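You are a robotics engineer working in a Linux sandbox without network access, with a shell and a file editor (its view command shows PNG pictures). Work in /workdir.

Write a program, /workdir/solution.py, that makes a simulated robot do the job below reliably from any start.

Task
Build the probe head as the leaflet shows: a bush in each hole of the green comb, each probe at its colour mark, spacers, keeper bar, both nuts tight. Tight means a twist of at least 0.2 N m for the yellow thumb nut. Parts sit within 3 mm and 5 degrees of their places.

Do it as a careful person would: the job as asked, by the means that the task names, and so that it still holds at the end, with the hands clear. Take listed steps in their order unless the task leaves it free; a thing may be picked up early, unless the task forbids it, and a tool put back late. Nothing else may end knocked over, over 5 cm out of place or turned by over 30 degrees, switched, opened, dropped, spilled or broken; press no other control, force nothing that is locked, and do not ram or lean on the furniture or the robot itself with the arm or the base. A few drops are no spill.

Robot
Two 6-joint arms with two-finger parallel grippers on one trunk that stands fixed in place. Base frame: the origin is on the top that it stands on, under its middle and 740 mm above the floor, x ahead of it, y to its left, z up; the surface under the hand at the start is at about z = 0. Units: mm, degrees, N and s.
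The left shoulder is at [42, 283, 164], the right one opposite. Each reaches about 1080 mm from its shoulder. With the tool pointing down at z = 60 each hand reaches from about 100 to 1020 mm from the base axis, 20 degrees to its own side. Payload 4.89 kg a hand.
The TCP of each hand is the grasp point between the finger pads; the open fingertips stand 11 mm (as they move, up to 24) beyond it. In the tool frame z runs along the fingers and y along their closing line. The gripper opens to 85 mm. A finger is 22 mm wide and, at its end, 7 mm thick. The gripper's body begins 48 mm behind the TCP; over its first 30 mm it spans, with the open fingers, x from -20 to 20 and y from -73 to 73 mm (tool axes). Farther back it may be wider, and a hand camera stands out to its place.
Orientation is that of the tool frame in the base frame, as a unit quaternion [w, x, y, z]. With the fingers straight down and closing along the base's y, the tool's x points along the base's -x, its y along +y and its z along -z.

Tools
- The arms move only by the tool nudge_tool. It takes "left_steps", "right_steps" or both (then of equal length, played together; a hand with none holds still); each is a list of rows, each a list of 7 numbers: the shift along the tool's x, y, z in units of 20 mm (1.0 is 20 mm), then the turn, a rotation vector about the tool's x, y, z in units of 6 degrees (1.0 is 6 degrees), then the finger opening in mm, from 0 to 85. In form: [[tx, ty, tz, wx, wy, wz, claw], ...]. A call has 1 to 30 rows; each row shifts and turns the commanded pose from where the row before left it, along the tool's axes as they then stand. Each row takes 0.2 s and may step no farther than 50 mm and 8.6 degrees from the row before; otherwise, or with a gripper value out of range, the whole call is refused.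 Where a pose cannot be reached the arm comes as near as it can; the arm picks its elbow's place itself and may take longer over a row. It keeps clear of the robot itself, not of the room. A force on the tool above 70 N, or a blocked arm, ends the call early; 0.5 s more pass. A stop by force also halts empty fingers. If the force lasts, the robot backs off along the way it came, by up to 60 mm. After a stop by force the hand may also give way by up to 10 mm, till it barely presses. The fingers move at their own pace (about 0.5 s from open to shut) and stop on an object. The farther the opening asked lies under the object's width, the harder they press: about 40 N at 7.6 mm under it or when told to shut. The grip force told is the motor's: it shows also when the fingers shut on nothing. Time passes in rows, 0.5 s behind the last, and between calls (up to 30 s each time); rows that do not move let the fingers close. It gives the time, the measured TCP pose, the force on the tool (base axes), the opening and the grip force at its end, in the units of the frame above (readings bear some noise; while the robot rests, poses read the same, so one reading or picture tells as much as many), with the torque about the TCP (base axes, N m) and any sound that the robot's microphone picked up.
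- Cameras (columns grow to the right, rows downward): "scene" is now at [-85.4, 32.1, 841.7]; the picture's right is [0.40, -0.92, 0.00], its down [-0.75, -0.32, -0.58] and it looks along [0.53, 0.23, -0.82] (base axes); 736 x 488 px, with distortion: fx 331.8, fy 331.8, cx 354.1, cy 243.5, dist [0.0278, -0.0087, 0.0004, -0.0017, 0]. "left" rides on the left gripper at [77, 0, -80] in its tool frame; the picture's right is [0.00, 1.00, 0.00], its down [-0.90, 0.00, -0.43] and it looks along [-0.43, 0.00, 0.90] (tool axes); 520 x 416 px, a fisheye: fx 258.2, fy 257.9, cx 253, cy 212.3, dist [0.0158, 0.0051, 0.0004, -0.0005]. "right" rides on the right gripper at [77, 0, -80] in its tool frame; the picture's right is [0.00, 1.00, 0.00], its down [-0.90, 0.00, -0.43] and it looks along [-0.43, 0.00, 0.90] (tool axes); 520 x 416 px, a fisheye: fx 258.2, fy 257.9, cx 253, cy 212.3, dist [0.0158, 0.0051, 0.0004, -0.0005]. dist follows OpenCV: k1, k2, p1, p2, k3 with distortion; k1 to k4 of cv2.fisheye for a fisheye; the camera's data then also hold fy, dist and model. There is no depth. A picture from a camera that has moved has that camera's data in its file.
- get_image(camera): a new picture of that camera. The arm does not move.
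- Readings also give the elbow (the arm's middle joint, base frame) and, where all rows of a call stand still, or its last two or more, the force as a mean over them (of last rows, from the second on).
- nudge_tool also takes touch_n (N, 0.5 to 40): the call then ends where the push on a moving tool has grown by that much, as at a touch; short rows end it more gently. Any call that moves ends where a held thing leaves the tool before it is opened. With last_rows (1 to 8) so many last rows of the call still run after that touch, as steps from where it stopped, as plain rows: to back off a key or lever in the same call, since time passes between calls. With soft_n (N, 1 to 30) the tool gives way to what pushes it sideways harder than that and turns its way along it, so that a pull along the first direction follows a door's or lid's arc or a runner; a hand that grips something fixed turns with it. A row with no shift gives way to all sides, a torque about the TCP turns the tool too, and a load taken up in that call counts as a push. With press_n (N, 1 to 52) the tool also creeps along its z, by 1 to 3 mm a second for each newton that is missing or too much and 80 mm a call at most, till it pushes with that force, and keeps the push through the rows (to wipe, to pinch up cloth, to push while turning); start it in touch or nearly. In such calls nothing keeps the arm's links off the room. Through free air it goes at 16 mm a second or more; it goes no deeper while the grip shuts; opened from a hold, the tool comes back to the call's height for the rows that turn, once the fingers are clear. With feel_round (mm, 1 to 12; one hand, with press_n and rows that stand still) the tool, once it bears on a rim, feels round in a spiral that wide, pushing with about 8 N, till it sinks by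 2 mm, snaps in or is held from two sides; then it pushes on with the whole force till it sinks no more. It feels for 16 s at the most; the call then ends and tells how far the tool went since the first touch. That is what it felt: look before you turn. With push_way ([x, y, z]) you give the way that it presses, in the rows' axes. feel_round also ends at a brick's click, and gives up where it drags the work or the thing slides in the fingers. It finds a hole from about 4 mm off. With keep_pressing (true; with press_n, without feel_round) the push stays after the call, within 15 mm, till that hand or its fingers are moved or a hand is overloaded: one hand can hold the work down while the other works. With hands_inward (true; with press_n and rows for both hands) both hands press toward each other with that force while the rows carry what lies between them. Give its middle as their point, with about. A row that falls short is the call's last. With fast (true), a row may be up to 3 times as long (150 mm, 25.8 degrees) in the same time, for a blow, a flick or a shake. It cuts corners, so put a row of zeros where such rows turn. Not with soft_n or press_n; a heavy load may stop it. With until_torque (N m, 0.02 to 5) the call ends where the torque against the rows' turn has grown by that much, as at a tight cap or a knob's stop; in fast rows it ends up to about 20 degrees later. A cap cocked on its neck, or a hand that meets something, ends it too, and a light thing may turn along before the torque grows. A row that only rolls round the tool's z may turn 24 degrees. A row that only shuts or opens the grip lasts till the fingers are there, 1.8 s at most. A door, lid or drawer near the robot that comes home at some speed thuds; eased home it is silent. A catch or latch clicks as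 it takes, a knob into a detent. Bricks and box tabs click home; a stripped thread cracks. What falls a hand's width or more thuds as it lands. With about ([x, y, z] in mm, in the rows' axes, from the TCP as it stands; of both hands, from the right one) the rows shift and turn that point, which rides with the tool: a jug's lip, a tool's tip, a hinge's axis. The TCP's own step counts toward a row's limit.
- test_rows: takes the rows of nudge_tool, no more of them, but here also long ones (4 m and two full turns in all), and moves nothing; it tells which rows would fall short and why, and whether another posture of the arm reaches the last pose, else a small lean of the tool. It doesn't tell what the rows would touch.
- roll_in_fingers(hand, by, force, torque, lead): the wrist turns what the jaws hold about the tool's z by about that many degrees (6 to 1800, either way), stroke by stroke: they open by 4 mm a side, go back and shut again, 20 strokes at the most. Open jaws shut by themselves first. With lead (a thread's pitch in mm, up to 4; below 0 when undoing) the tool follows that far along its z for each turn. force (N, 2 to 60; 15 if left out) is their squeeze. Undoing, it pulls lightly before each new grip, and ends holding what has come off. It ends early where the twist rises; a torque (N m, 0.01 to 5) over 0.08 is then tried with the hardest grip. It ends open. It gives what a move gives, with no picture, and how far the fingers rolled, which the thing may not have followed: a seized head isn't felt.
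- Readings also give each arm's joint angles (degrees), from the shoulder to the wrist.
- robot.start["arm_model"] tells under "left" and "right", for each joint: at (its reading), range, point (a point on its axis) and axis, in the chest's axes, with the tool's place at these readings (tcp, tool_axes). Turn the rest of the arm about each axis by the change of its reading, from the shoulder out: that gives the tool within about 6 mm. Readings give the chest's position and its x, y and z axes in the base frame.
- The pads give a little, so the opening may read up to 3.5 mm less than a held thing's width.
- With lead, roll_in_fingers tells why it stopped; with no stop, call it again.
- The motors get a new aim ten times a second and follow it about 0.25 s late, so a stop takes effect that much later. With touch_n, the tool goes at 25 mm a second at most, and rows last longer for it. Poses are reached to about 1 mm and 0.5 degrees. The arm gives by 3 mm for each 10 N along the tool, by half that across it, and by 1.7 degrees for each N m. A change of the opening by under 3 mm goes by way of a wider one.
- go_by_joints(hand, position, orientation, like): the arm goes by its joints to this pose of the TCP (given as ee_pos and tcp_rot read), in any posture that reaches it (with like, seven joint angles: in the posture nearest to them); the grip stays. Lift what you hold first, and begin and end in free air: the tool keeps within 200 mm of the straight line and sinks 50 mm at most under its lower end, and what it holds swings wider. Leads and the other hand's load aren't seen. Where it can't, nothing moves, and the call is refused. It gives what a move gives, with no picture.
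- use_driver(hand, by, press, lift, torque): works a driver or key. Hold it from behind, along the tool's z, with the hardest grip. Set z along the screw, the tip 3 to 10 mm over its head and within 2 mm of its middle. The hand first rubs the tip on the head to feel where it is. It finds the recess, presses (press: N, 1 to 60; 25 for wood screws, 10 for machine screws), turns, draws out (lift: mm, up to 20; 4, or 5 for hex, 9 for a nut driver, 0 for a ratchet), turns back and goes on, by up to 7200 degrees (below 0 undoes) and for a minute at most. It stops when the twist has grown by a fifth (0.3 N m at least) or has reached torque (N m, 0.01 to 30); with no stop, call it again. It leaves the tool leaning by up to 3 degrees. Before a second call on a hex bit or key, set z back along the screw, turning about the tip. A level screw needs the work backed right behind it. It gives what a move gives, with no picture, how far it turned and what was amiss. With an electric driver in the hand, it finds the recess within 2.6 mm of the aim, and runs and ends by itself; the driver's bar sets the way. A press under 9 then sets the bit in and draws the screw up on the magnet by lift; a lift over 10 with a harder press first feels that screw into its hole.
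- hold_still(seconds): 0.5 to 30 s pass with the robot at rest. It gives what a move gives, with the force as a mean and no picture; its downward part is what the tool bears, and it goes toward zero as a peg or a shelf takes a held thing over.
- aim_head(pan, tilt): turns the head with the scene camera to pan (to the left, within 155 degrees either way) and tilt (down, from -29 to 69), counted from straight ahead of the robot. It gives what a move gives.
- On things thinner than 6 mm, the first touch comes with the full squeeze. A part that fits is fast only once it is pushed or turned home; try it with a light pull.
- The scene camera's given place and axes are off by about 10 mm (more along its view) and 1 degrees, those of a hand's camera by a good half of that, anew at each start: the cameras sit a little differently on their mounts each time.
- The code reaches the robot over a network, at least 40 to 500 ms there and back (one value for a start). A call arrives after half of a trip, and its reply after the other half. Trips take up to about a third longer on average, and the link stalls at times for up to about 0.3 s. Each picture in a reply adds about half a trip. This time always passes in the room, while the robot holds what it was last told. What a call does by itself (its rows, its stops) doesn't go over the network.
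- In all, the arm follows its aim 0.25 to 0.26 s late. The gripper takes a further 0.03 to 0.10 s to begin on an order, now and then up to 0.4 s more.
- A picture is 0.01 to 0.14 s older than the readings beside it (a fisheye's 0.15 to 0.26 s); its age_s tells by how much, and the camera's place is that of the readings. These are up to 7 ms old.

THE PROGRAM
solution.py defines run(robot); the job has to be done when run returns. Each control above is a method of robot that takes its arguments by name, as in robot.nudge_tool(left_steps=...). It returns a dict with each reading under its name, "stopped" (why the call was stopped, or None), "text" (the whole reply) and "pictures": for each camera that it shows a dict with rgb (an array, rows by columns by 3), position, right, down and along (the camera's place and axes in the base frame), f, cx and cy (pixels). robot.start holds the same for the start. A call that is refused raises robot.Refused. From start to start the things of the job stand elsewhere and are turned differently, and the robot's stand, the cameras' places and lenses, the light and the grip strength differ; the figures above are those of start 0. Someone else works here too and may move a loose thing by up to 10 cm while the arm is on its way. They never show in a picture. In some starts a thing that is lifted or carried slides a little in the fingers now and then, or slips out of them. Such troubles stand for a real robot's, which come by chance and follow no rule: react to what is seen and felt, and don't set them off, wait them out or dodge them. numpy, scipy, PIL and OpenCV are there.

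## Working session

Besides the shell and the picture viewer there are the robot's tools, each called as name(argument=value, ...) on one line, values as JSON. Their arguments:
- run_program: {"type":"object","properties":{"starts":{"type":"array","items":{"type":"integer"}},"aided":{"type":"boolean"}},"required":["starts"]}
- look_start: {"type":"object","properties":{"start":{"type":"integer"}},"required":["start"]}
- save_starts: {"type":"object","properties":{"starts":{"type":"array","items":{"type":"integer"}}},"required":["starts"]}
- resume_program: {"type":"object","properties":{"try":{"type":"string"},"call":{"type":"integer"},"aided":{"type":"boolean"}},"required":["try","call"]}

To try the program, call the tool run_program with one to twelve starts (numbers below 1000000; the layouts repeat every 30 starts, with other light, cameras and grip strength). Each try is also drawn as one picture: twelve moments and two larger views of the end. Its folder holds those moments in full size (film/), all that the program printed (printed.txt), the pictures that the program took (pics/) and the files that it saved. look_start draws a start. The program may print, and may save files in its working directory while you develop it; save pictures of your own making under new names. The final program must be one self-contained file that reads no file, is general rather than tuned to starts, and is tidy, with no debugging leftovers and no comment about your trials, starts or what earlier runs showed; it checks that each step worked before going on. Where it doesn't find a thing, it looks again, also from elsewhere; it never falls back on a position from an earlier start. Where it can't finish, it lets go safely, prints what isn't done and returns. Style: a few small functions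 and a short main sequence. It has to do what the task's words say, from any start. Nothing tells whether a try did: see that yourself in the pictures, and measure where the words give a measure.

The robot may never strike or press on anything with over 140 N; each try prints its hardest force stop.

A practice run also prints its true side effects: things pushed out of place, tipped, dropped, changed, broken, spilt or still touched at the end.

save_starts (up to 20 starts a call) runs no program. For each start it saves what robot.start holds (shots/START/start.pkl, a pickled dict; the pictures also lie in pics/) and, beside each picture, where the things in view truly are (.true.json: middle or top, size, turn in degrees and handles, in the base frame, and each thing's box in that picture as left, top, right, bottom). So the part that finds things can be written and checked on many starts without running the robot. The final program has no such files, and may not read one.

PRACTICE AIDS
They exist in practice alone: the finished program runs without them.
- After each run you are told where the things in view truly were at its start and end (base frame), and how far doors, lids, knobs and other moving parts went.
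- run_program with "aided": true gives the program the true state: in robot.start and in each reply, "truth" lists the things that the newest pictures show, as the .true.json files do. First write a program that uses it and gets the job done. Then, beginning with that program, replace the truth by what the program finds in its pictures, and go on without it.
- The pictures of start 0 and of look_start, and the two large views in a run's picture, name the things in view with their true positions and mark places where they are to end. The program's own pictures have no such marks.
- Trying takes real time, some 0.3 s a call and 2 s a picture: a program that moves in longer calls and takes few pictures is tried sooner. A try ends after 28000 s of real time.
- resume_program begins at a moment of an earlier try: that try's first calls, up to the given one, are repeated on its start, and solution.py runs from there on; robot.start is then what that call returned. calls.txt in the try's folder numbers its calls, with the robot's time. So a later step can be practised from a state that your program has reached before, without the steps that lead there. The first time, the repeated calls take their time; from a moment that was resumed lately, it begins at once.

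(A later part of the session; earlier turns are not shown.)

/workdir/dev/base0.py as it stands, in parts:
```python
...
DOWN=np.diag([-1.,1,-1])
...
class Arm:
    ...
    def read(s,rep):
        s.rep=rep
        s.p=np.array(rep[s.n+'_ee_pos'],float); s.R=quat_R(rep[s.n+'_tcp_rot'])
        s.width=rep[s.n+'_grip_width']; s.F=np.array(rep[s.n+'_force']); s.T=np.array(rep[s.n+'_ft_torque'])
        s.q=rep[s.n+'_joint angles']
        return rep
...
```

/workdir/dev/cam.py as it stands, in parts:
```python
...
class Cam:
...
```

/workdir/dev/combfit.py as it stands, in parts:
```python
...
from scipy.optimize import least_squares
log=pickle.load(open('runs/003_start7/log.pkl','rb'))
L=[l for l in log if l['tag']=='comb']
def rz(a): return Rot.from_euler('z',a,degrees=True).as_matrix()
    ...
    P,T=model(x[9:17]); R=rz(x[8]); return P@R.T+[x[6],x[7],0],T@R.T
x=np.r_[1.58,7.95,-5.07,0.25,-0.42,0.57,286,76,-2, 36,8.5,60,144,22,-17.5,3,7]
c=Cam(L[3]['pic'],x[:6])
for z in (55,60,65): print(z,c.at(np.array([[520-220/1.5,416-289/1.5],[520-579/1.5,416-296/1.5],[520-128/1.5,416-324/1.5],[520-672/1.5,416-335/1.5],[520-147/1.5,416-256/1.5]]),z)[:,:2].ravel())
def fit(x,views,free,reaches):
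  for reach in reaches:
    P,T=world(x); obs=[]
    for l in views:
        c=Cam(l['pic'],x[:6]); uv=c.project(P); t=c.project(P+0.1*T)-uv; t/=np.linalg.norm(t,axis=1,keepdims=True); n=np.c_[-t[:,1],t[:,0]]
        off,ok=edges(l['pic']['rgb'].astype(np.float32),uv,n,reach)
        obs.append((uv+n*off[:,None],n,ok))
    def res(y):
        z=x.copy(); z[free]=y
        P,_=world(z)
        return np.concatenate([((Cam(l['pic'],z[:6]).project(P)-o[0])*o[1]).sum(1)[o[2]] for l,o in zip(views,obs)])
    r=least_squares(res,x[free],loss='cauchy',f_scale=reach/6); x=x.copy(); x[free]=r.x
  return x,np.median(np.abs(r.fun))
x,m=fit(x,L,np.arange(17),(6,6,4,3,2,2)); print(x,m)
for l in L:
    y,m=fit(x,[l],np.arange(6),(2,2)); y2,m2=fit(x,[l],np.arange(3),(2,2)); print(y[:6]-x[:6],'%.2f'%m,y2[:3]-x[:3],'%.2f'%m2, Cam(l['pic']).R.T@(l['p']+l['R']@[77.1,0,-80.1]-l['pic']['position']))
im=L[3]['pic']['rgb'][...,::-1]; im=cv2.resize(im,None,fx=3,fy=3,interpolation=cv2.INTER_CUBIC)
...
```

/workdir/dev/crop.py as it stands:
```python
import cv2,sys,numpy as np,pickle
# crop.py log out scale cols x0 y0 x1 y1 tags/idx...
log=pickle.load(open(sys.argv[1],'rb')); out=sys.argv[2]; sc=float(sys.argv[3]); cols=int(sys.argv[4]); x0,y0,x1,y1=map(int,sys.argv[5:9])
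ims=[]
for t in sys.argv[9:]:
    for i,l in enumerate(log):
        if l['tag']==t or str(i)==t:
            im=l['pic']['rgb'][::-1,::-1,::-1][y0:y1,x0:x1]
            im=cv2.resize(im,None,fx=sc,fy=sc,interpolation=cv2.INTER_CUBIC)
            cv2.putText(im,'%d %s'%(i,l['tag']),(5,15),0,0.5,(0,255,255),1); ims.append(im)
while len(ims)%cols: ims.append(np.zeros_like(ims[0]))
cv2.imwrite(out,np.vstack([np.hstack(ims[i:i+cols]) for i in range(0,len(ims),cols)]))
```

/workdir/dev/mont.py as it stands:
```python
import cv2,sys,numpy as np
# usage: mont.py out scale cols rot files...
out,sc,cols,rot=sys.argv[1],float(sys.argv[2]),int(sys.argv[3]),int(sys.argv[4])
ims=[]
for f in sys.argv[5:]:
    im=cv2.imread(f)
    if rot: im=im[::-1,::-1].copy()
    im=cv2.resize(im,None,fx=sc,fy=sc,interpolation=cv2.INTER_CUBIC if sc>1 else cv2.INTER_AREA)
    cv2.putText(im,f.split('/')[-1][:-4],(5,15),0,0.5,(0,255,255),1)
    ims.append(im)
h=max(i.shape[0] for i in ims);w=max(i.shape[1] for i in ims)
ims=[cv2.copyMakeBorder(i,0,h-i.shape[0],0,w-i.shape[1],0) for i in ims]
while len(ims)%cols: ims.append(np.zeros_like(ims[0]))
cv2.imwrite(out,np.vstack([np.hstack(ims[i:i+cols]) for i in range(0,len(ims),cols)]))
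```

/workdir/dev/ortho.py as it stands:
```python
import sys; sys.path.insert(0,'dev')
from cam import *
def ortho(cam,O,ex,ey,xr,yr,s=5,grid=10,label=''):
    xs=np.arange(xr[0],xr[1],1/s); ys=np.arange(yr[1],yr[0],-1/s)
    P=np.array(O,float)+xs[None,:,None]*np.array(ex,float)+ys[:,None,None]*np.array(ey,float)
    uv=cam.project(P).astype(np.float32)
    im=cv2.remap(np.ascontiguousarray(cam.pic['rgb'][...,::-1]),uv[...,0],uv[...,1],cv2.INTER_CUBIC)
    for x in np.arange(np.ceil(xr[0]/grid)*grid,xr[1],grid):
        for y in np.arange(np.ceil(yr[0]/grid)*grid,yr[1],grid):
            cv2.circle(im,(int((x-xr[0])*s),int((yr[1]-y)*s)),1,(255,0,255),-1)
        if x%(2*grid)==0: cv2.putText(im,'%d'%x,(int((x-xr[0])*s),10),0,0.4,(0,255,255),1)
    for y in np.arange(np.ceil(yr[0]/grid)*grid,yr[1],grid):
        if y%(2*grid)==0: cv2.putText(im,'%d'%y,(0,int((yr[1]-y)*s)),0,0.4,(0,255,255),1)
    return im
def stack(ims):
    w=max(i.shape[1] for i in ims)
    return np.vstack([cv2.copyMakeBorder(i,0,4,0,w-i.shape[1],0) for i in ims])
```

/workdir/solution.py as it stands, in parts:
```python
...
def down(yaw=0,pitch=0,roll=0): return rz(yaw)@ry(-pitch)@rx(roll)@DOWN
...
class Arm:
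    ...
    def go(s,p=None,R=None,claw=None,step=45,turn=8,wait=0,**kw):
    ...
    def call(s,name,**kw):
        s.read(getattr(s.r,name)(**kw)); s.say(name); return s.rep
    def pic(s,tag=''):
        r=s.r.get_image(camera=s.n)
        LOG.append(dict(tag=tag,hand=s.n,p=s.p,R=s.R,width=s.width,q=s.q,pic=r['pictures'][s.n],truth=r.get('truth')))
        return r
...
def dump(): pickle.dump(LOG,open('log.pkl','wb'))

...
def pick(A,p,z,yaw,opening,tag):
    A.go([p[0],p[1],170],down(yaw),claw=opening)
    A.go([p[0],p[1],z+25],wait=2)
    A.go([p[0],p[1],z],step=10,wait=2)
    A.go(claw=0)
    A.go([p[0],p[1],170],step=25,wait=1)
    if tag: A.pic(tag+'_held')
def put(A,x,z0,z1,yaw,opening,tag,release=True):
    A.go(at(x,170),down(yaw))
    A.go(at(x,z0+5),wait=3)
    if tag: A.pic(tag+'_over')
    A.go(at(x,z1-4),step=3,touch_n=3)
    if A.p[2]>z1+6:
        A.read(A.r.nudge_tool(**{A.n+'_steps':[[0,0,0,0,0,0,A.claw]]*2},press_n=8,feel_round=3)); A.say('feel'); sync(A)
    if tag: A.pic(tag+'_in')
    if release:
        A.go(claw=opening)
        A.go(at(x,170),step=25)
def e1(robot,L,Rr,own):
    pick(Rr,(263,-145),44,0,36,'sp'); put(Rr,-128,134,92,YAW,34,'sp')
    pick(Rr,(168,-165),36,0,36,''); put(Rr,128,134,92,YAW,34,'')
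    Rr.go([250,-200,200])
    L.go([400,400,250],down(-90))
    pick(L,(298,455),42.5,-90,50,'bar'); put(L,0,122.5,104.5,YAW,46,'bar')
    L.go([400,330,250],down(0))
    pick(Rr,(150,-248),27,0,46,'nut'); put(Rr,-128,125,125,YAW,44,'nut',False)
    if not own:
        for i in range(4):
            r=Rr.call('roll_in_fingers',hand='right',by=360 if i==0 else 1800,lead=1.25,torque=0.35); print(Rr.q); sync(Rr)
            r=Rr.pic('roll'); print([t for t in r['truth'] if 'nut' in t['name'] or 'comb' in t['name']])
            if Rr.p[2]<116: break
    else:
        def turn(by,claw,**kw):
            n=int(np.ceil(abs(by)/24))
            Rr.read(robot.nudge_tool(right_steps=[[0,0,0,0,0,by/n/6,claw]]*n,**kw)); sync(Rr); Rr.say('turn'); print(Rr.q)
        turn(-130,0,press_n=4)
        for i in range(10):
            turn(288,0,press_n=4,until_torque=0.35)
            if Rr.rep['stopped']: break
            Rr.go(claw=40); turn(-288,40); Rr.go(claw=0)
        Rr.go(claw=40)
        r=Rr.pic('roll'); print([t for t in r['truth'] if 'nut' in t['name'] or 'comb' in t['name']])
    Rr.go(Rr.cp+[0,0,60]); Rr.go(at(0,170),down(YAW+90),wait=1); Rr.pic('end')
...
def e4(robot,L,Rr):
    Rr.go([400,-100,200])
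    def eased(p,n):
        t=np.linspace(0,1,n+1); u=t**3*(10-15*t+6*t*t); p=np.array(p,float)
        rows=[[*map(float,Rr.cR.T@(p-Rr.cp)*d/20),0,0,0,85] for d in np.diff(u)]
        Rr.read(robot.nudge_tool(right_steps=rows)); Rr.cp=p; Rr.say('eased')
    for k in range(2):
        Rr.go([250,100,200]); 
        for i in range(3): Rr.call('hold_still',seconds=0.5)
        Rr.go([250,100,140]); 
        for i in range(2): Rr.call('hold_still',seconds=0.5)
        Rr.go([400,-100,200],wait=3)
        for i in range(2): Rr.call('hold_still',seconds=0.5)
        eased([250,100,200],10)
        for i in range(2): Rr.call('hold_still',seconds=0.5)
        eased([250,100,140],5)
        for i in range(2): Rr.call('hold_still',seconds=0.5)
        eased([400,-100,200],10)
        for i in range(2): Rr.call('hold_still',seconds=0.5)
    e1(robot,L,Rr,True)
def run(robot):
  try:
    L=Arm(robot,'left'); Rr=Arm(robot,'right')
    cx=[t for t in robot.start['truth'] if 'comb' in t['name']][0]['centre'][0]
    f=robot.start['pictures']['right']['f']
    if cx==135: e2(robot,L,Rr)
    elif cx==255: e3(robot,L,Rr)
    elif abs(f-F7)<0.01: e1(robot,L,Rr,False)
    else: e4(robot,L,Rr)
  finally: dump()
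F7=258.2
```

```bash
cd /workdir; f(){ sed -e 's/rot \[[^]]*\]//' -e 's/T \[[^]]*\]//' -e 's/  */ /g' -e 's/the force on the tool changed by as much as was asked; the commanded pose now lies on the row.s line, as far along as the tool got/TOUCH/' ; }; grep -E "^[0-9]" runs/005_start7/printed.txt | f | sed -n '8,9p;17,18p;22,40p' | cut -c1-330; echo; grep -E "^[0-9]" runs/005_start37/printed.txt | f | sed -n '8,18p;27,31p' | cut -c1-300; echo;  grep -E "^[0-9]" runs/005_start0/printed.txt | f | sed -n 1,7p | cut -c1-200; grep -v "^T" runs/005_start6/printed.txt | sed -n 2p | cut -c1-700
python3 - <<'E'
import re,collections
d=collections.OrderedDict()
for l in open('runs/005_start6/printed.txt'):
    if l.startswith('T '):
        _,r,y,p,t=l.split(' ',4)
        m=re.search(r'row (\d)[^(]*\(row \d: ([^;]*)',t)
        d.setdefault(r,collections.OrderedDict()).setdefault(y,[]).append('.' if t.startswith('every') else m.group(2).split()[-1][0].upper() if m.group(1)=='3' else m.group(2).split()[-1][0])
for r in d: print(r,'  '.join('%s:%s'%(y,''.join(v)) for y,v in d[r].items()))
print(collections.Counter(re.findall(r'\(row \d: ([^;]*)',open('runs/005_start6/printed.txt').read())))
E
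python3 dev/crop.py runs/005_start6/log.pkl /tmp/a.png 1.5 2 0 0 520 416 hand shoulder
```

```text
17.9 r go [158.58 80.9 88. ] err [0.62 0.4 4. ] F [ 1.2 -0.3 0.2] w 17.7 29.4 stopped in row 17 (right hand): TOUCH 
19.3 r go [159.2 81.3 92. ] err [0. 0. 0.] F [-1.2 0.7 0.1] w 33.5 0.0 
33.1 r go [414.42 71.7 139. ] err [-0.42 -1.2 -1.2 ] F [ 1. -0.3 -1.3] w 17.4 29.5 
34.5 r go [414.42 71.7 88. ] err [-0.62 -1. 46. ] F [-0.6 0. 0.5] w 17.4 29.5 stopped in row 3 (right hand): TOUCH 
46.9 r go [ 250. -200. 200.] err [-0.7 -0.4 0.1] F [-1.1 -0.5 0.1] w 34.1 0.1 
50.0 l go [400. 400. 250.] err [ 0. -0.4 -0.6] F [-0.1 -0.3 -0.2] w 85.2 0.0 
51.5 l go [298. 455. 170.] err [ 0.7 -0.2 -0.9] F [-0.5 -0.2 0.2] w 50.4 0.1 
53.2 l go [298. 455. 67.5] err [-0.7 0.9 -0.5] F [ 0.4 -0.1 -0.3] w 50.4 0.0 
54.9 l go [298. 455. 42.5] err [0.1 0.4 0.1] F [-0.5 -0.3 0.3] w 50.4 0.1 
56.2 l go [298. 455. 42.5] err [0.1 0.4 0.2] F [ 0.5 -0.7 0.1] w 30.0 29.9 
58.3 l go [298. 455. 170.] err [-0.4 0. -0.6] F [ 0.1 -0.2 -2. ] w 30.0 30.2 
61.7 l go [286.5 76.3 170. ] err [-0.2 -0.2 -1.3] F [ 0.1 0.2 -1.8] w 30.0 29.8 
63.2 l go [286.5 76.3 127.5] err [-0.1 -0.2 -1. ] F [-0.1 -0.1 -1.9] w 30.0 29.3 
65.7 l go [286.5 76.3 100.5] err [ 0.1 -0.5 10. ] F [ 0.3 0.8 -1.7] w 30.0 29.8 stopped in row 8 (left hand): TOUCH 
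67.1 l go [286.6 75.8 110.5] err [0. 0. 0.4] F [ 0.4 0.8 -1.1] w 46.4 0.0 
68.4 l go [286.5 76.3 170. ] err [-0.3 -0.3 1.2] F [0.6 0.8 0.9] w 46.4 0.0 
70.5 l go [400. 330. 250.] err [0.1 0.7 0.8] F [ 0.1 -0.4 0.3] w 46.4 0.0 
71.8 r go [ 150. -248. 170.] err [-0.9 0.3 -0.9] F [-0.5 0.6 -0.1] w 46.0 0.1 
72.7 r go [ 150. -248. 52.] err [-0.3 -0.4 93.4] F [ 0.5 -0.9 0. ] w 46.0 0.1 right hand out of reach, approached as far as the arm can: row 1 (row 1: the arm would meet the robot's body; short by 15.0 mm and 0.0 degrees)
73.6 r go [ 150. -248. 27.] err [ -0.3 -0.5 118. ] F [0.1 0.6 0.6] w 46.0 0.1 right hand out of reach, approached as far as the arm can: row 1 (row 1: the arm would meet the robot's body; short by 8.0 mm and 0.0 degrees)
74.7 r go [ 150. -248. 27.] err [ -0.3 -0.5 117.9] F [ 0.3 -0.7 -1. ] w 0.1 24.2 
76.8 r go [ 150. -248. 170.] err [ -0.8 0.4 118.5] F [ 0.5 0.1 -0.2] w 0.1 24.3 
79.5 r go [158.58 80.9 170. ] err [ -0.78 0.5 118.4 ] F [ 0.2 -0.6 0.3] w 0.1 24.2 

14.0 r go [158.58 80.9 88. ] err [-1.28 -1.7 46.1 ] F [ 0. -0.4 0.1] w 17.0 30.8 stopped in row 4 (right hand): TOUCH 
17.8 r feel [157.3 79.2 134.1] err [ 1.1 1.1 -9.7] F [-0.8 0.3 0.1] w 17.0 31.2 stopped in row 2 (right hand): it sank and bears again, or is held from two sides; the commanded pose is now the measured one the right tool went since the first touch: [0.7, 1.0, -9.5]
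18.9 r go [158.4 80.3 124.4] err [ 0. 0. -0.1] F [-0.2 -0.2 0.1] w 34.0 0.1 
19.9 r go [158.58 80.9 170. ] err [ 0.92 -1.7 -3. ] F [-0.4 0.2 -1.3] w 34.0 0.1 
21.7 r go [ 168. -165. 170.] err [0.3 1.7 1.9] F [ 0. -1. -0.2] w 35.9 0.1 
23.3 r go [ 168. -165. 61.] err [-1. 1.8 -0.3] F [ 0.5 0.3 -0.4] w 35.9 0.0 
24.9 r go [ 168. -165. 36.] err [-0.3 1. 0.5] F [-0.3 -0.5 0.2] w 35.9 0.0 
26.1 r go [ 168. -165. 36.] err [-0.4 1. 0.5] F [ 0.2 -0.7 -0.5] w 0.0 25.6 
28.1 r go [ 168. -165. 170.] err [0.2 0.3 0.4] F [-0.4 0.2 -0.1] w 0.0 24.9 
31.1 r go [414.42 71.7 170. ] err [ 0.08 -0.6 0.4 ] F [-0.1 0.1 0.6] w 0.0 24.8 
33.2 r go [414.42 71.7 139. ] err [-0.02 -1.5 1.6 ] F [-0.5 -0.6 0.2] w 0.0 24.8 
64.8 l go [298. 455. 42.5] err [-0.8 -1.6 0.3] F [0.5 0. 1. ] w 50.6 0.1 
65.8 l go [298. 455. 42.5] err [-0.7 -1.7 0.5] F [ 0.8 0.1 -0.2] w 30.1 31.0 
67.8 l go [298. 455. 170.] err [ 0.4 -1.1 -0.4] F [-0.2 0.9 -1.7] w 30.1 31.2 
70.9 l go [286.5 76.3 170. ] err [-1.8 0.1 -1.4] F [ 0.7 -0.3 -2. ] w 30.1 30.8 
72.3 l go [286.5 76.3 127.5] err [-3.3 -0.1 -1. ] F [-0.2 -0.6 -2.1] w 30.1 30.3 

1.7 l go [520. 400. 356.] err [-0.6 0.9 0.2] F [-0.7 -0.6 -0.9] w 85.2 0.1 
5.8 r go [255. 216. 160.] err [ 1.3 1. -1.6] F [-0.7 -0.1 0.2] w 66.1 0.1 
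8.3 r go [255. 216. 64.] err [-1.5 0.3 -2.4] F [ 0.2 -0.4 0.5] w 66.1 0.1 
10.0 r go [255. 216. 64.] err [-1. 0.8 -2.1] F [ 2.5 5.9 -0.1] w 44.0 40.0 
11.3 r hold_still [255. 216. 64.] err [-1. 0.8 -2.2] F [2.4 6.2 0.2] w 44.0 39.7 
13.5 r go [255. 216. 76.] err [-0.9 1.5 -1.4] F [ -0.3 0.4 -21.3] w 44.0 39.8 
16.8 r go [255. 130. 76.] err [-0.5 0.9 -1. ] F [ 0.5 -1.1 -21.9] w 44.0 39.8 the left upper arm leant on something, up to 7 N
{'stopped': None, 'text': 'every row is in reach', 'every row is in reach': '', 'pictures': {}}
140 0:.bbb  45:bbbp  90:bbbb  135:bbbB  180:bbbb  -45:.Bbb  -90:Bbbb  -135:ssss
170 0:..bb  45:.BBp  90:bbbB  135:bbb.  180:bbb.  -45:..bb  -90:BBbb  -135:Bsss
200 0:..Bb  45:..BB  90:bbBB  135:bbB.  180:bbB.  -45:..Bb  -90:BBBb  -135:bBBs
230 0:..Bb  45:..BB  90:B.BB  135:bbB.  180:bbB.  -45:..Bb  -90:.BB.  -135:bBB.
260 0:...B  45:...B  90:....  135:bB..  180:bB..  -45:...B  -90:....  -135:BB..
Counter({"the arm would meet the robot's body": 98, 'joint 6 at its end (1 is at the shoulder)': 8, "the arm can't take that pose from this posture": 2})
```

View /tmp/a.png

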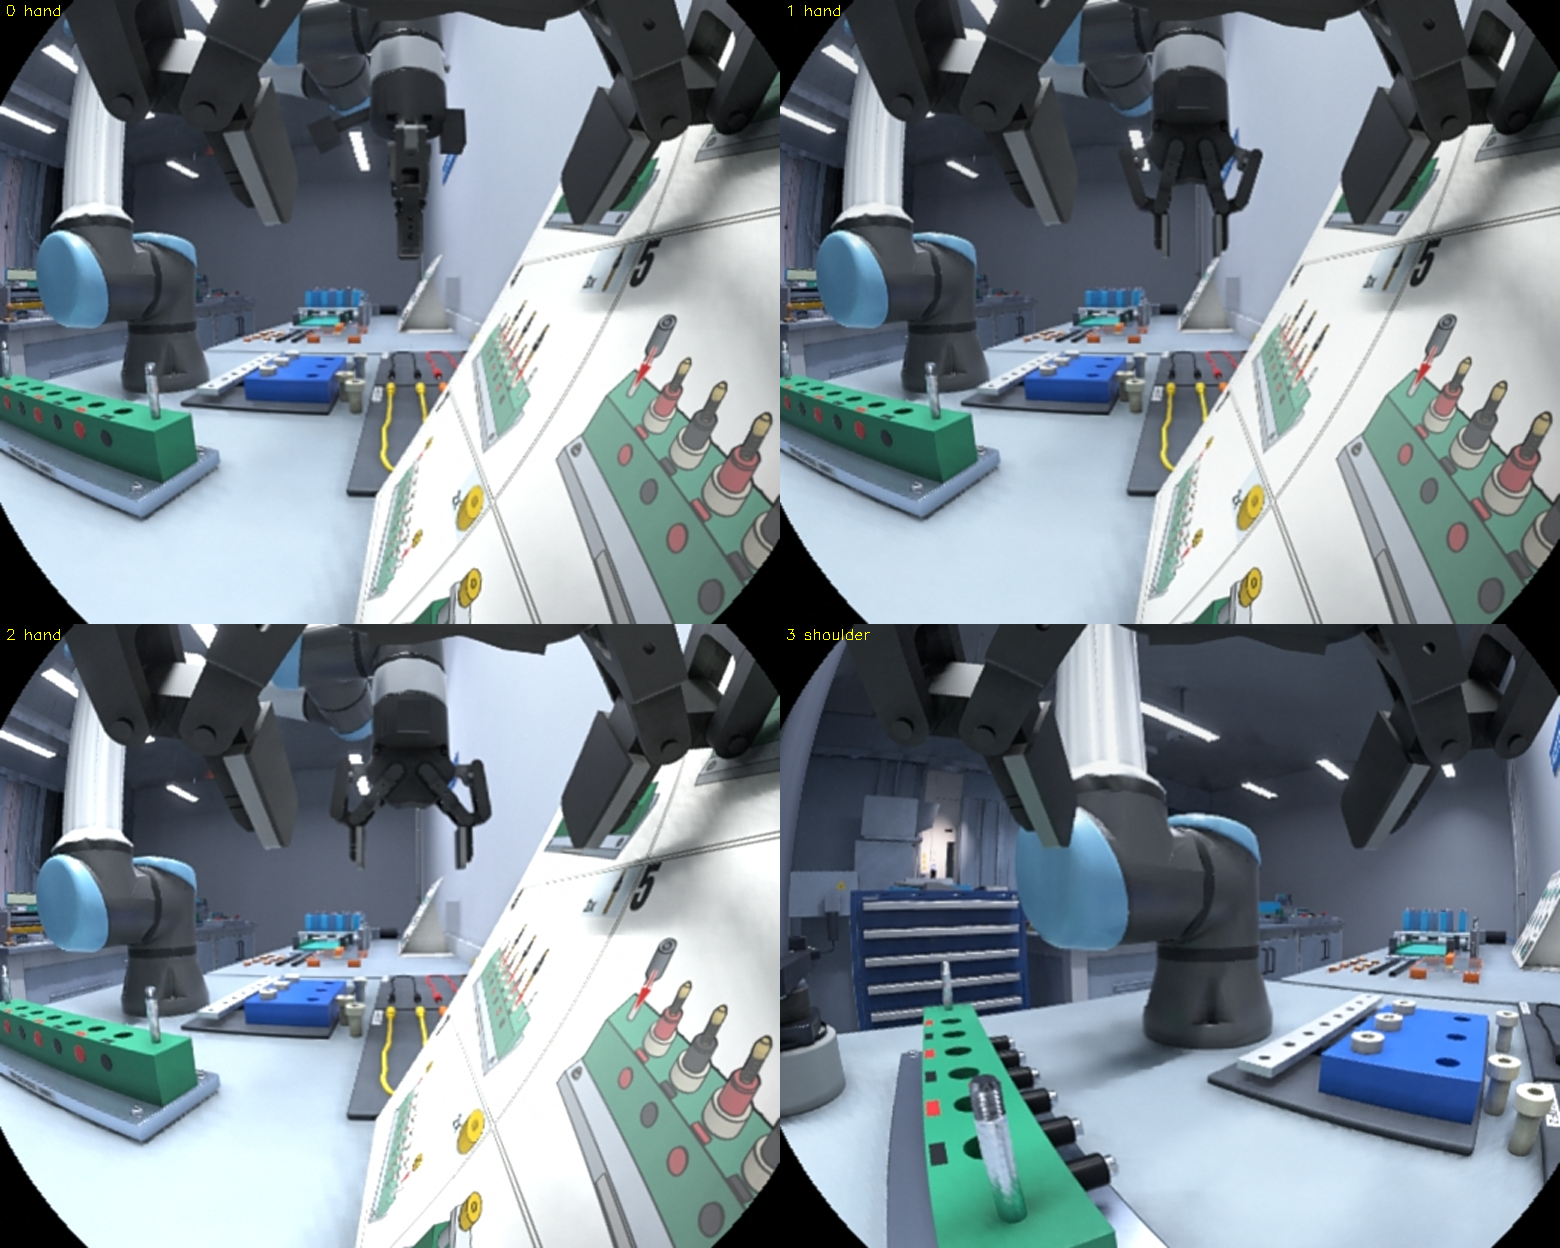

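```bash
cd /workdir && python3 - <<'E'
import re,pickle
s=open('solution.py').read()
s=s.replace("""    L.go([400,330,250],down(0))
    pick(Rr,(150,-248),27,0,46,'nut'); put(Rr,-128,125,125,YAW,44,'nut',False)
""","""    L.go([400,330,250],down(0)); Rr.go([480,-480,380]); Rr.go([480,-480,450])
    L.go([330,0,200],down(-60)); Rr=L
    pick(Rr,(243,-329),27,-60,46,'nut'); put(Rr,128,125,125,YAW,44,'nut',False)
""").replace("hand='right'","hand='left'").replace("right_steps=[[0,0,0,0,0,by","left_steps=[[0,0,0,0,0,by")
s=s.replace("    if A.p[2]>z1+6:","    if A.p[2]>z1+3:")
a=s.index("    for k in range(2):"); b=s.index("def run(robot)")
s=s[:a]+"""    def watch(tag):
        Rr.pic(tag)
        for i in range(2): Rr.call('hold_still',seconds=0.5); Rr.pic(tag)
    Rr.go([286,76,190],down(70),wait=3); Rr.pic('cal')
    Rr.go([286,76,160],down(-70),wait=3); Rr.pic('cal')
    Rr.go([400,-100,200],down(0))
    Rr.go([286,76,200]); watch('a')
    Rr.go([286,76,140]); watch('b')
    Rr.go([400,-100,200])
    eased([286,76,200],10); watch('c')
    eased([286,76,140],5); watch('d')
    for d in ([1,0,0],[0,1,0],[-1,-1,0],[0,0,-5],[0,0,-5]): Rr.go(Rr.cp+d); Rr.pic('small')
"""+s[b:]
s=s.replace("elif abs(f-F7)<0.01: e1(robot,L,Rr,False)","elif abs(robot.start['right_ee_pos'][1]-F7)<0.5: e1(robot,L,Rr,False)\n    elif abs(robot.start['right_ee_pos'][1]+380.5)>1.5: e1(robot,L,Rr,True)")
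s=re.sub(r"F7=.*","F7=%s"%pickle.load(open('shots/7/start.pkl','rb'))['right_ee_pos'][1],s)
s=s.replace("  finally: dump()","  finally: dump(); print('.'*1500)")
open('solution.py','w').write(s); print(s[-60:])
E
```

```text
e4(robot,L,Rr)
  finally: dump(); print('.'*1500)
F7=-487.9
```

run_program(starts=[7,37,67], aided=true)

```text
start 7: the program ran to its end; ended at 130 s after 66 calls; force stops 0; side effects: none; picture: runs/006_start7/film.png
truly, at the start (base frame, mm): green probe comb middle [286.0, 76.0, 49.0], turned -2.0 degrees; insulating bush middle [368.0, 475.0, 29.0], turned -90.0 degrees; red contact probe middle [368.0, -105.0, 50.0], turned -90.0 degrees; insulating bush middle [368.0, 415.0, 29.0], turned -90.0 degrees; black contact probe middle [428.0, -105.0, 50.0], turned -90.0 degrees; insulating bush middle [400.0, 296.0, 19.0], turned -141.0 degrees; red contact probe middle [368.0, -165.0, 50.0], turned -90.0 degrees; insulating bush middle [428.0, 475.0, 29.0], turned -90.0 degrees; black contact probe middle [428.0, -165.0, 50.0], turned -90.0 degrees; insulating bush middle [484.0, 400.0, 19.0], turned 50.0 degrees; red contact probe middle [368.0, -225.0, 50.0], turned -90.0 degrees; insulating bush middle [490.0, 325.0, 19.0], turned 46.0 degrees; black contact probe middle [428.0, -225.0, 50.0], turned -90.0 degrees; keeper bar middle [298.0, 455.0, 22.0], turned -90.0 degrees; steel spacer middle [263.0, -145.0, 20.0], turned 180.0 degrees; steel spacer middle [168.0, -165.0, 12.0], turned -78.0 degrees
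truly, at the end (base frame, mm): green probe comb middle [286.0, 76.0, 49.0], turned -2.0 degrees; insulating bush middle [368.0, 475.0, 29.0], turned -90.0 degrees; red contact probe middle [368.0, -105.0, 50.0], turned -90.0 degrees; insulating bush middle [368.0, 415.0, 29.0], turned -90.0 degrees; black contact probe middle [428.0, -105.0, 50.0], turned -90.0 degrees; insulating bush middle [400.0, 296.0, 19.0], turned -141.0 degrees; red contact probe middle [368.0, -165.0, 50.0], turned -90.0 degrees; insulating bush middle [428.0, 475.0, 29.0], turned -90.0 degrees; black contact probe middle [428.0, -165.0, 50.0], turned -90.0 degrees; insulating bush middle [484.0, 400.0, 19.0], turned 50.0 degrees; red contact probe middle [368.0, -225.0, 50.0], turned -90.0 degrees; insulating bush middle [490.0, 325.0, 19.0], turned 46.0 degrees; black contact probe middle [428.0, -225.0, 50.0], turned -90.0 degrees; keeper bar middle [286.0, 76.0, 73.0], turned -2.0 degrees; steel spacer middle [326.0, -139.0, 20.0], turned -160.0 degrees; steel spacer middle [415.0, 72.0, 68.0], turned -79.0 degrees
 w 0.0 22.5 the jaws are shut, and hold nothing fingers rolled: 0.0 | strokes: 0 | stopped: the jaws are shut, and hold nothing
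[28.9, 5.0, 0.0, 114.2, 119.1, 90.1, 27.2]
[{'name': 'green probe comb', 'centre': [286.0, 76.0, 49.0], 'size': [296.0, 100.0, 98.0], 'yaw': -2.0, 'tilt': 0, 'foot_top_z': [0.0, 98.0]}]
125.3 l roll_in_fingers [414.3  71.4 153.5] err [0. 0. 0.] rot [0. 0. 0.] F [ 0.2 -0.1  0.1] T [ 0.01  0.   -0.01] w 0.0 22.2 the jaws are shut, and hold nothing fingers rolled: 0.0 | strokes: 0 | stopped: the jaws are shut, and hold nothing
[28.9, 5.0, 0.0, 114.2, 119.1, 90.1, 27.2]
[{'name': 'green probe comb', 'centre': [286.0, 76.0, 49.0], 'size': [296.0, 100.0, 98.0], 'yaw': -2.0, 'tilt': 0, 'foot_top_z': [0.0, 98.0]}]
126.7 l go [414.3  71.4 213.5] err [-1.2  0.  -0.1] rot [-0.   -0.11 -0.  ] F [-0.8  0.   1.1] T [ 0.    0.01 -0.04] w 0.0 22.7  
130.0 l go [286.5  76.3 170. ] err [-0.8  0.3  0.6] rot [ 0.32 -0.01 -0.21] F [0.1 1.  0.5] T [ 0.02  0.   -0.02] w 0.0 22.7  
............................................................................................................................................................................................................................................................................................................................................................................................................................................................................................................................................................................................................................................................................................................................................................................................................................................................................................................................................................................................................................................................................................................................................................................................................................................................................................................................................................................................................................................................................................................................................................

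start 37: the program ran to its end; ended at 37 s after 41 calls; force stops 0; side effects: none; picture: runs/006_start37/film.png
truly, at the start (base frame, mm): green probe comb middle [286.0, 76.0, 49.0], turned -2.0 degrees; insulating bush middle [368.0, 475.0, 29.0], turned -90.0 degrees; red contact probe middle [368.0, -105.0, 50.0], turned -90.0 degrees; insulating bush middle [368.0, 415.0, 29.0], turned -90.0 degrees; black contact probe middle [428.0, -105.0, 50.0], turned -90.0 degrees; insulating bush middle [400.0, 296.0, 19.0], turned -141.0 degrees; red contact probe middle [368.0, -165.0, 50.0], turned -90.0 degrees; insulating bush middle [428.0, 475.0, 29.0], turned -90.0 degrees; black contact probe middle [428.0, -165.0, 50.0], turned -90.0 degrees; insulating bush middle [484.0, 400.0, 19.0], turned 50.0 degrees; red contact probe middle [368.0, -225.0, 50.0], turned -90.0 degrees; insulating bush middle [490.0, 325.0, 19.0], turned 46.0 degrees; black contact probe middle [428.0, -225.0, 50.0], turned -90.0 degrees; keeper bar middle [298.0, 455.0, 22.0], turned -90.0 degrees; steel spacer middle [263.0, -145.0, 20.0], turned 180.0 degrees; steel spacer middle [168.0, -165.0, 12.0], turned -78.0 degrees
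truly, at the end (base frame, mm): green probe comb middle [286.0, 76.0, 49.0], turned -2.0 degrees; insulating bush middle [368.0, 475.0, 29.0], turned -90.0 degrees; red contact probe middle [368.0, -105.0, 50.0], turned -90.0 degrees; insulating bush middle [368.0, 415.0, 29.0], turned -90.0 degrees; black contact probe middle [428.0, -105.0, 50.0], turned -90.0 degrees; insulating bush middle [400.0, 296.0, 19.0], turned -141.0 degrees; red contact probe middle [368.0, -165.0, 50.0], turned -90.0 degrees; insulating bush middle [428.0, 475.0, 29.0], turned -90.0 degrees; black contact probe middle [428.0, -165.0, 50.0], turned -90.0 degrees; insulating bush middle [484.0, 400.0, 19.0], turned 50.0 degrees; red contact probe middle [368.0, -225.0, 50.0], turned -90.0 degrees; insulating bush middle [490.0, 325.0, 19.0], turned 46.0 degrees; black contact probe middle [428.0, -225.0, 50.0], turned -90.0 degrees; keeper bar middle [298.0, 455.0, 22.0], turned -90.0 degrees; steel spacer middle [263.0, -145.0, 20.0], turned 180.0 degrees; steel spacer middle [168.0, -165.0, 12.0], turned -78.0 degrees
3 0.0  
29.4 r eased [286.  76. 140.] err [-0.2 -0.4 -0.6] rot [0.   0.23 0.  ] F [0.3 0.9 0.5] T [0.04 0.03 0.  ] w 85.3 0.0  
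30.7 r hold_still [286.  76. 140.] err [-0.3 -0.5 -0.4] rot [0.   0.23 0.  ] F [-0.3  0.6  0.5] T [-0.01  0.01 -0.01] w 85.3 0.1  
31.9 r hold_still [286.  76. 140.] err [-0.3 -0.5 -0.4] rot [0.   0.23 0.  ] F [ 0.2 -0.2  0.8] T [-0.03  0.    0.  ] w 85.3 0.1  
32.9 r go [287.  76. 140.] err [-0.2 -0.1 -0.3] rot [0.   0.23 0.  ] F [ 0.3 -0.4 -0.5] T [0.01 0.01 0.04] w 85.3 0.1  
33.9 r go [287.  77. 140.] err [-0.3 -1.1 -1.1] rot [0.   0.23 0.  ] F [ 0.2 -0.3 -0.3] T [-0.02 -0.03  0.01] w 85.3 0.1  
34.9 r go [286.  76. 140.] err [-0.5 -0.3 -1.3] rot [0.   0.23 0.  ] F [-0.5  0.8 -0.3] T [0.01 0.03 0.04] w 85.3 0.1  
35.8 r go [286.  76. 135.] err [-0.1 -0.2 -1.1] rot [0.   0.23 0.  ] F [-0.3  0.4 -0.4] T [-0.01 -0.02 -0.04] w 85.3 0.1  
36.8 r go [286.  76. 130.] err [-0.3 -0.2 -0.3] rot [0.   0.23 0.  ] F [-1.2 -0.2  0. ] T [ 0.02 -0.05 -0.01] w 85.3 0.0  
............................................................................................................................................................................................................................................................................................................................................................................................................................................................................................................................................................................................................................................................................................................................................................................................................................................................................................................................................................................................................................................................................................................................................................................................................................................................................................................................................................................................................................................................................................................................................................

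start 67: the program ran to its end; ended at 209 s after 102 calls; force stops 0; side effects: none; picture: runs/006_start67/film.png
truly, at the start (base frame, mm): green probe comb middle [286.0, 76.0, 49.0], turned -2.0 degrees; insulating bush middle [368.0, 475.0, 29.0], turned -90.0 degrees; red contact probe middle [368.0, -105.0, 50.0], turned -90.0 degrees; insulating bush middle [368.0, 415.0, 29.0], turned -90.0 degrees; black contact probe middle [428.0, -105.0, 50.0], turned -90.0 degrees; insulating bush middle [400.0, 296.0, 19.0], turned -141.0 degrees; red contact probe middle [368.0, -165.0, 50.0], turned -90.0 degrees; insulating bush middle [428.0, 475.0, 29.0], turned -90.0 degrees; black contact probe middle [428.0, -165.0, 50.0], turned -90.0 degrees; insulating bush middle [484.0, 400.0, 19.0], turned 50.0 degrees; red contact probe middle [368.0, -225.0, 50.0], turned -90.0 degrees; insulating bush middle [490.0, 325.0, 19.0], turned 46.0 degrees; black contact probe middle [428.0, -225.0, 50.0], turned -90.0 degrees; keeper bar middle [298.0, 455.0, 22.0], turned -90.0 degrees; steel spacer middle [263.0, -145.0, 20.0], turned 180.0 degrees; steel spacer middle [168.0, -165.0, 12.0], turned -78.0 degrees
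truly, at the end (base frame, mm): green probe comb middle [293.0, 54.0, 49.0], turned -14.0 degrees; insulating bush middle [368.0, 475.0, 29.0], turned -90.0 degrees; red contact probe middle [368.0, -105.0, 50.0], turned -90.0 degrees; insulating bush middle [368.0, 415.0, 29.0], turned -90.0 degrees; black contact probe middle [428.0, -105.0, 50.0], turned -90.0 degrees; insulating bush middle [400.0, 296.0, 19.0], turned -141.0 degrees; red contact probe middle [368.0, -165.0, 50.0], turned -90.0 degrees; insulating bush middle [428.0, 475.0, 29.0], turned -90.0 degrees; black contact probe middle [428.0, -165.0, 50.0], turned -90.0 degrees; insulating bush middle [484.0, 400.0, 19.0], turned 50.0 degrees; red contact probe middle [368.0, -225.0, 50.0], turned -90.0 degrees; insulating bush middle [490.0, 325.0, 19.0], turned 46.0 degrees; black contact probe middle [428.0, -225.0, 50.0], turned -90.0 degrees; keeper bar middle [300.0, 455.0, 22.0], turned -90.0 degrees; steel spacer middle [298.0, -199.0, 20.0], turned 149.0 degrees; steel spacer middle [416.0, 22.0, 68.0], turned 124.0 degrees
0 15.6  
[24.8, 15.9, 0.0, 125.5, 141.3, 90.2, -135.7]
200.0 l go [422.  106.1  23.9] err [-0.4  0.1 -1.3] rot [-0.45 -0.08  0.58] F [ 0.1 -0.6 -0.3] T [0.   0.04 0.03] w 40.0 0.0  
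203.2 l turn [421.4 105.7  22.6] err [0. 0. 0.] rot [0. 0. 0.] F [-0.2  0.  -0.2] T [0.   0.02 0.03] w 40.0 0.0  
[24.7, 16.0, 0.0, 125.7, 141.6, 90.0, 152.8]
204.3 l go [421.4 105.7  22.6] err [0.3 0.2 1.4] rot [-0.05 -0.1  -0.  ] F [-0.1  1.2  4.1] T [ 0.03 -0.03  0.01] w 0.0 15.9  
205.5 l go [421.4 105.7  22.6] err [0.2 0.1 0.2] rot [-0.05 -0.1  -0.  ] F [ 0.5 -0.8 -0.1] T [-0.01  0.01 -0.03] w 39.9 0.0  
[{'name': 'green probe comb', 'centre': [293.0, 54.0, 49.0], 'size': [296.0, 100.0, 98.0], 'yaw': -14.0, 'tilt': 0, 'foot_top_z': [0.0, 98.0]}]
206.6 l go [421.4 105.7  82.6] err [-1.8  2.7  1.3] rot [-0.1  -0.21  0.  ] F [-0.2  0.8  0.3] T [-0.01 -0.04  0.02] w 39.9 0.0  
208.7 l go [286.5  76.3 170. ] err [-0.8  2.6  0.1] rot [-0.16  0.   -0.05] F [-1.2 -0.1  0.5] T [ 0.   -0.03 -0.04] w 39.9 0.1  
............................................................................................................................................................................................................................................................................................................................................................................................................................................................................................................................................................................................................................................................................................................................................................................................................................................................................................................................................................................................................................................................................................................................................................................................................................................................................................................................................................................................................................................................................................................................................................
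```

```bash
cd /workdir; cat > dev/f.sh <<'E'
sed -e 's/rot \[[^]]*\]//' -e 's/  */ /g' -e 's/the force on the tool changed by as much as was asked; the commanded pose now lies on the row.s line, as far along as the tool got/TOUCH/' -e 's/; the commanded pose is now the measured one//'
E
grep -E "^[0-9]" runs/006_start7/printed.txt | sh dev/f.sh | sed 's/T \[[^]]*\]//' | sed -n '38,50p' | cut -c1-220; echo;  grep -E "^[0-9]" runs/006_start67/printed.txt | sh dev/f.sh | sed 's/T \[[^]]*\]//' | sed -n '3,5p;12,14p;23,25p;39,46p' | cut -c1-200
cat > /tmp/s.py <<'E'
import sys; sys.path.insert(0,'dev')
src=open('dev/combfit.py').read()
exec(src[:src.index("x=np.r_[1.58")].replace('003_start7','006_start37').replace("if l['tag']=='comb'",""))
exec(src[src.index("def fit("):src.index("x,m=fit(x,L")])
x=np.r_[0,0,0,0,0,0,286.5,76.3,-2.06, 36,8.3,56,145.8,21.95,-18.05,3.68,7.04]
best=None
for dx in (-5,0,5):
  for dy in (-5,0,5):
    x0=x.copy(); x0[:2]=dx,dy
    y,m=fit(x0,L[:4],np.arange(9),(8,8,6,4,3,2))
    if best is None or m<best[1]: best=y,m
x,m=fit(best[0],L,np.arange(9),(2,2)); print(x[:9],m)
for l in L[2:]:
    y2,m2=fit(x,[l],np.arange(3),(3,2,2)); c=Cam(l['pic'])
    print(l['tag'],'read',l['p'],'fromcam',l['pic']['position']-DOWN@[77.1,0,-80.1] if 0 else np.array(l['pic']['position'])-np.array([-77.1,0,80.1]),'seen-cam',c.R@(y2[:3]-x[:3]))
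E
python3 /tmp/s.py
```

```text
90.8 l go [ 243. -329. 170.] err [ 1.5 -0.2 -2.4] F [-1. -0.3 -0.2]  w 46.3 0.1 
91.7 l go [ 243. -329. 52.] err [ 1.7 -0.2 85.9] F [-0.4 -0.3 -0.9]  w 46.3 0.1 left hand out of reach, approached as far as the arm can: row 1 (row 1: the arm would meet the other arm; short by 10.0 mm and 0.0 degrees)
92.6 l go [ 243. -329. 27.] err [ 1.8 -0.1 111. ] F [ 0.3 -0.7 -1. ]  w 46.3 0.1 left hand out of reach, approached as far as the arm can: row 1 (row 1: the arm would meet the other arm; short by 8.0 mm and 0.0 degrees)
94.2 l go [ 243. -329. 27.] err [ 1.8 -0.1 111. ] F [0.7 0.2 0.6]  w 0.0 22.1 
96.3 l go [ 243. -329. 170.] err [ 0.6 -0.2 111.1] F [-0.1 -0.2 -0.4]  w 0.0 22.8 
99.5 l go [414.42 71.7 170. ] err [ -0.32 1.1 112.9 ] F [ 0.1 -0.5 -0.4]  w 0.0 22.5 
101.0 l go [414.42 71.7 130. ] err [ -0.12 1. 113. ] F [-0.9 0.4 -0.1]  w 0.0 22.9 
102.6 l go [414.42 71.7 121. ] err [ -0.22 -0.2 112.6 ] F [ 0.7 -0.1 -0.1]  w 0.0 21.9 
115.3 l feel [414.42 71.7 121. ] err [-0.12 -0.3 32.5 ] F [ 0. -1.2 -0.3]  w 0.0 22.4 
117.8 l roll_in_fingers [414.3 71.4 153.5] err [0. 0. 0.] F [-0.2 0.2 0.3]  w 0.0 22.7 the jaws are shut, and hold nothing fingers rolled: 0.0 | strokes: 0 | stopped: the jaws are shut, and hold nothing
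120.3 l roll_in_fingers [414.3 71.4 153.5] err [0. 0. 0.] F [ 0.6 0.4 -0.6]  w 0.0 22.6 the jaws are shut, and hold nothing fingers rolled: 0.0 | strokes: 0 | stopped: the jaws are shut, and hold nothing
122.8 l roll_in_fingers [414.3 71.4 153.5] err [0. 0. 0.] F [-0.2 0.1 0.6]  w 0.0 22.5 the jaws are shut, and hold nothing fingers rolled: 0.0 | strokes: 0 | stopped: the jaws are shut, and hold nothing
125.3 l roll_in_fingers [414.3 71.4 153.5] err [0. 0. 0.] F [ 0.2 -0.1 0.1]  w 0.0 22.2 the jaws are shut, and hold nothing fingers rolled: 0.0 | strokes: 0 | stopped: the jaws are shut, and hold nothing

5.8 r go [ 263. -145. 44.] err [-0.5 -1. -0.8] F [0. 0.5 0.7]  w 35.9 0.1 
6.8 r go [ 263. -145. 44.] err [-0.5 -1. -0.8] F [-0.3 0. 0.2]  w 0.0 15.5 
8.8 r go [ 263. -145. 170.] err [0. 2. 1.3] F [0.9 0.6 0.6]  w 0.0 15.3 
36.1 r go [ 168. -165. 170.] err [ 2.9 -1.3 -4.1] F [ 0.1 -0.5 0.3]  w 36.1 0.1 
37.7 r go [ 168. -165. 61.] err [ 3.8 -2.4 -2.4] F [ 0.2 -0.7 0.4]  w 36.1 0.1 
39.3 r go [ 168. -165. 36.] err [ 1.5 -2.1 -2.8] F [ 0.2 0. -0.7]  w 36.1 0.0 
59.7 r go [ 250. -200. 200.] err [-1.3 -2.2 -3. ] F [ 0. -0.4 0. ]  w 34.1 0.1 
62.7 l go [400. 400. 250.] err [-0.3 0. 1.3] F [-0.5 -0.7 0.4]  w 85.4 0.1 
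64.1 l go [298. 455. 170.] err [ 1.9 -0.2 1.8] F [-0.2 0.3 0.1]  w 50.4 0.1 
91.2 l go [ 243. -329. 170.] err [ 7.7 32.7 5.2] F [ 0. 0.6 -0.7]  w 46.3 0.0 left hand out of reach, approached as far as the arm can: row 8 (row 8: the arm would meet the other arm; short by 35.0 mm
92.0 l go [ 243. -329. 52.] err [ 8. 33.1 123.4] F [ 1.2 -0.6 0.1]  w 46.3 0.1 left hand out of reach, approached as far as the arm can: row 1 (row 1: the arm would meet the other arm; short by 40.0 m
92.8 l go [ 243. -329. 27.] err [ 7.9 33.1 148.3] F [-0.2 -0.1 -0.3]  w 46.3 0.0 left hand out of reach, approached as far as the arm can: row 1 (row 1: the arm would meet the other arm; short by 9.0 
94.0 l go [ 243. -329. 27.] err [ 7.9 33.1 148.3] F [ 0.2 -0.7 0.5]  w 0.1 16.1 
96.2 l go [ 243. -329. 170.] err [ 8.2 33.5 146.9] F [-0.9 0.2 0.6]  w 0.1 16.4 
99.1 l go [414.42 71.7 170. ] err [ 6.38 35.1 145.6 ] F [0. 0.3 0.3]  w 0.1 16.1 
100.6 l go [414.42 71.7 130. ] err [ 7.78 35. 145.7 ] F [-0.2 0.5 0.1]  w 0.1 16.2 
101.9 l go [414.42 71.7 121. ] err [ 7.08 34. 146.7 ] F [-0.2 -0.2 0.3]  w 0.1 16.5 
[ -3.71  -2.9   -3.92   0.03   0.76  -1.17 286.74  76.42  -1.16] 0.2118624700278144
a read [285.6  77.7 200.4] fromcam [286.4  77.8 201.1] seen-cam [-0.03 -0.34  0.01]
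a read [285.7  77.6 200.5] fromcam [286.5  77.5 201.2] seen-cam [-0.15  0.17  0.15]
a read [285.7  77.6 200.5] fromcam [286.5  77.5 201.2] seen-cam [-0.12  0.15  0.12]
b read [287.4  76.2 140. ] fromcam [287.7  76.2 141. ] seen-cam [ 0.19 -0.25 -1.09]
b read [287.3  76.1 140.3] fromcam [287.6  76.1 141.1] seen-cam [ 0.28 -0.05 -0.12]
b read [287.3  76.1 140.3] fromcam [287.6  76.1 141.1] seen-cam [ 0.26 -0.07 -0.12]
c read [284.7  76.7 199.9] fromcam [285.5  76.6 200.5] seen-cam [-0.05  0.05  0.21]
c read [284.9  76.5 199.9] fromcam [285.6  76.5 200.5] seen-cam [0.05 0.04 0.22]
c read [284.9  76.5 199.9] fromcam [285.6  76.5 200.5] seen-cam [-0.02  0.04  0.31]
d read [285.8  75.6 139.4] fromcam [286.4  75.7 140.3] seen-cam [ 0.1   0.03 -0.39]
d read [285.7  75.5 139.6] fromcam [286.4  75.6 140.4] seen-cam [ 0.07  0.07 -0.12]
d read [285.7  75.5 139.6] fromcam [286.4  75.6 140.4] seen-cam [ 0.07  0.09 -0.09]
small read [286.8  75.9 139.7] fromcam [287.5  75.7 140.2] seen-cam [-0.02  0.16 -0.04]
small read [286.7  75.9 138.9] fromcam [287.5  75.9 139.1] seen-cam [-0.11  0.02 -0.02]
small read [285.5  75.7 138.7] fromcam [286.4  75.7 139.2] seen-cam [ 0.15  0.01 -0.14]
small read [285.9  75.8 133.9] fromcam [286.6  75.9 134.4] seen-cam [-0.15 -0.2   0.02]
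small read [285.7  75.8 129.7] fromcam [286.3  75.7 130.5] seen-cam [ 0.19 -0.   -0.12]
```

```bash
cd /workdir; cat > /tmp/o.py <<'E'
import sys; sys.path.insert(0,'dev')
from ortho import *
log=pickle.load(open('runs/003_start7/log.pkl','rb'))
fx=np.array([1.46,7.45,-4.18,0.16,-0.38,0.5]); fl=np.array([-0.52,-1.65,-2.5,-0.33,0.18,-0.07])
def o(i,f,c,z,w=170,h=130): return ortho(Cam(log[i]['pic'],f),[c[0],c[1],z],[0,-1,0],[1,0,0],(-w,w),(-h-30,h-30),s=2.2,grid=10)
ims=[np.hstack([o(13,fx,(398,-165),8),o(13,fx,(398,-165),54)]),np.hstack([o(21,fl,(398,415),8),o(21,fl,(398,415),38)])]
cv2.imwrite('/tmp/a.png',stack(ims))
E
python3 /tmp/o.py; python3 dev/mont.py /tmp/b.png 1.4 2 0 runs/003_start7/pics/000_right.png runs/003_start7/pics/000_left.png runs/003_start7/pics/$(ls runs/003_start7/pics | grep right.png | tail -1) runs/003_start7/pics/$(ls runs/003_start7/pics | grep right.png | sed -n 2p)
```

```text
(no output)
```

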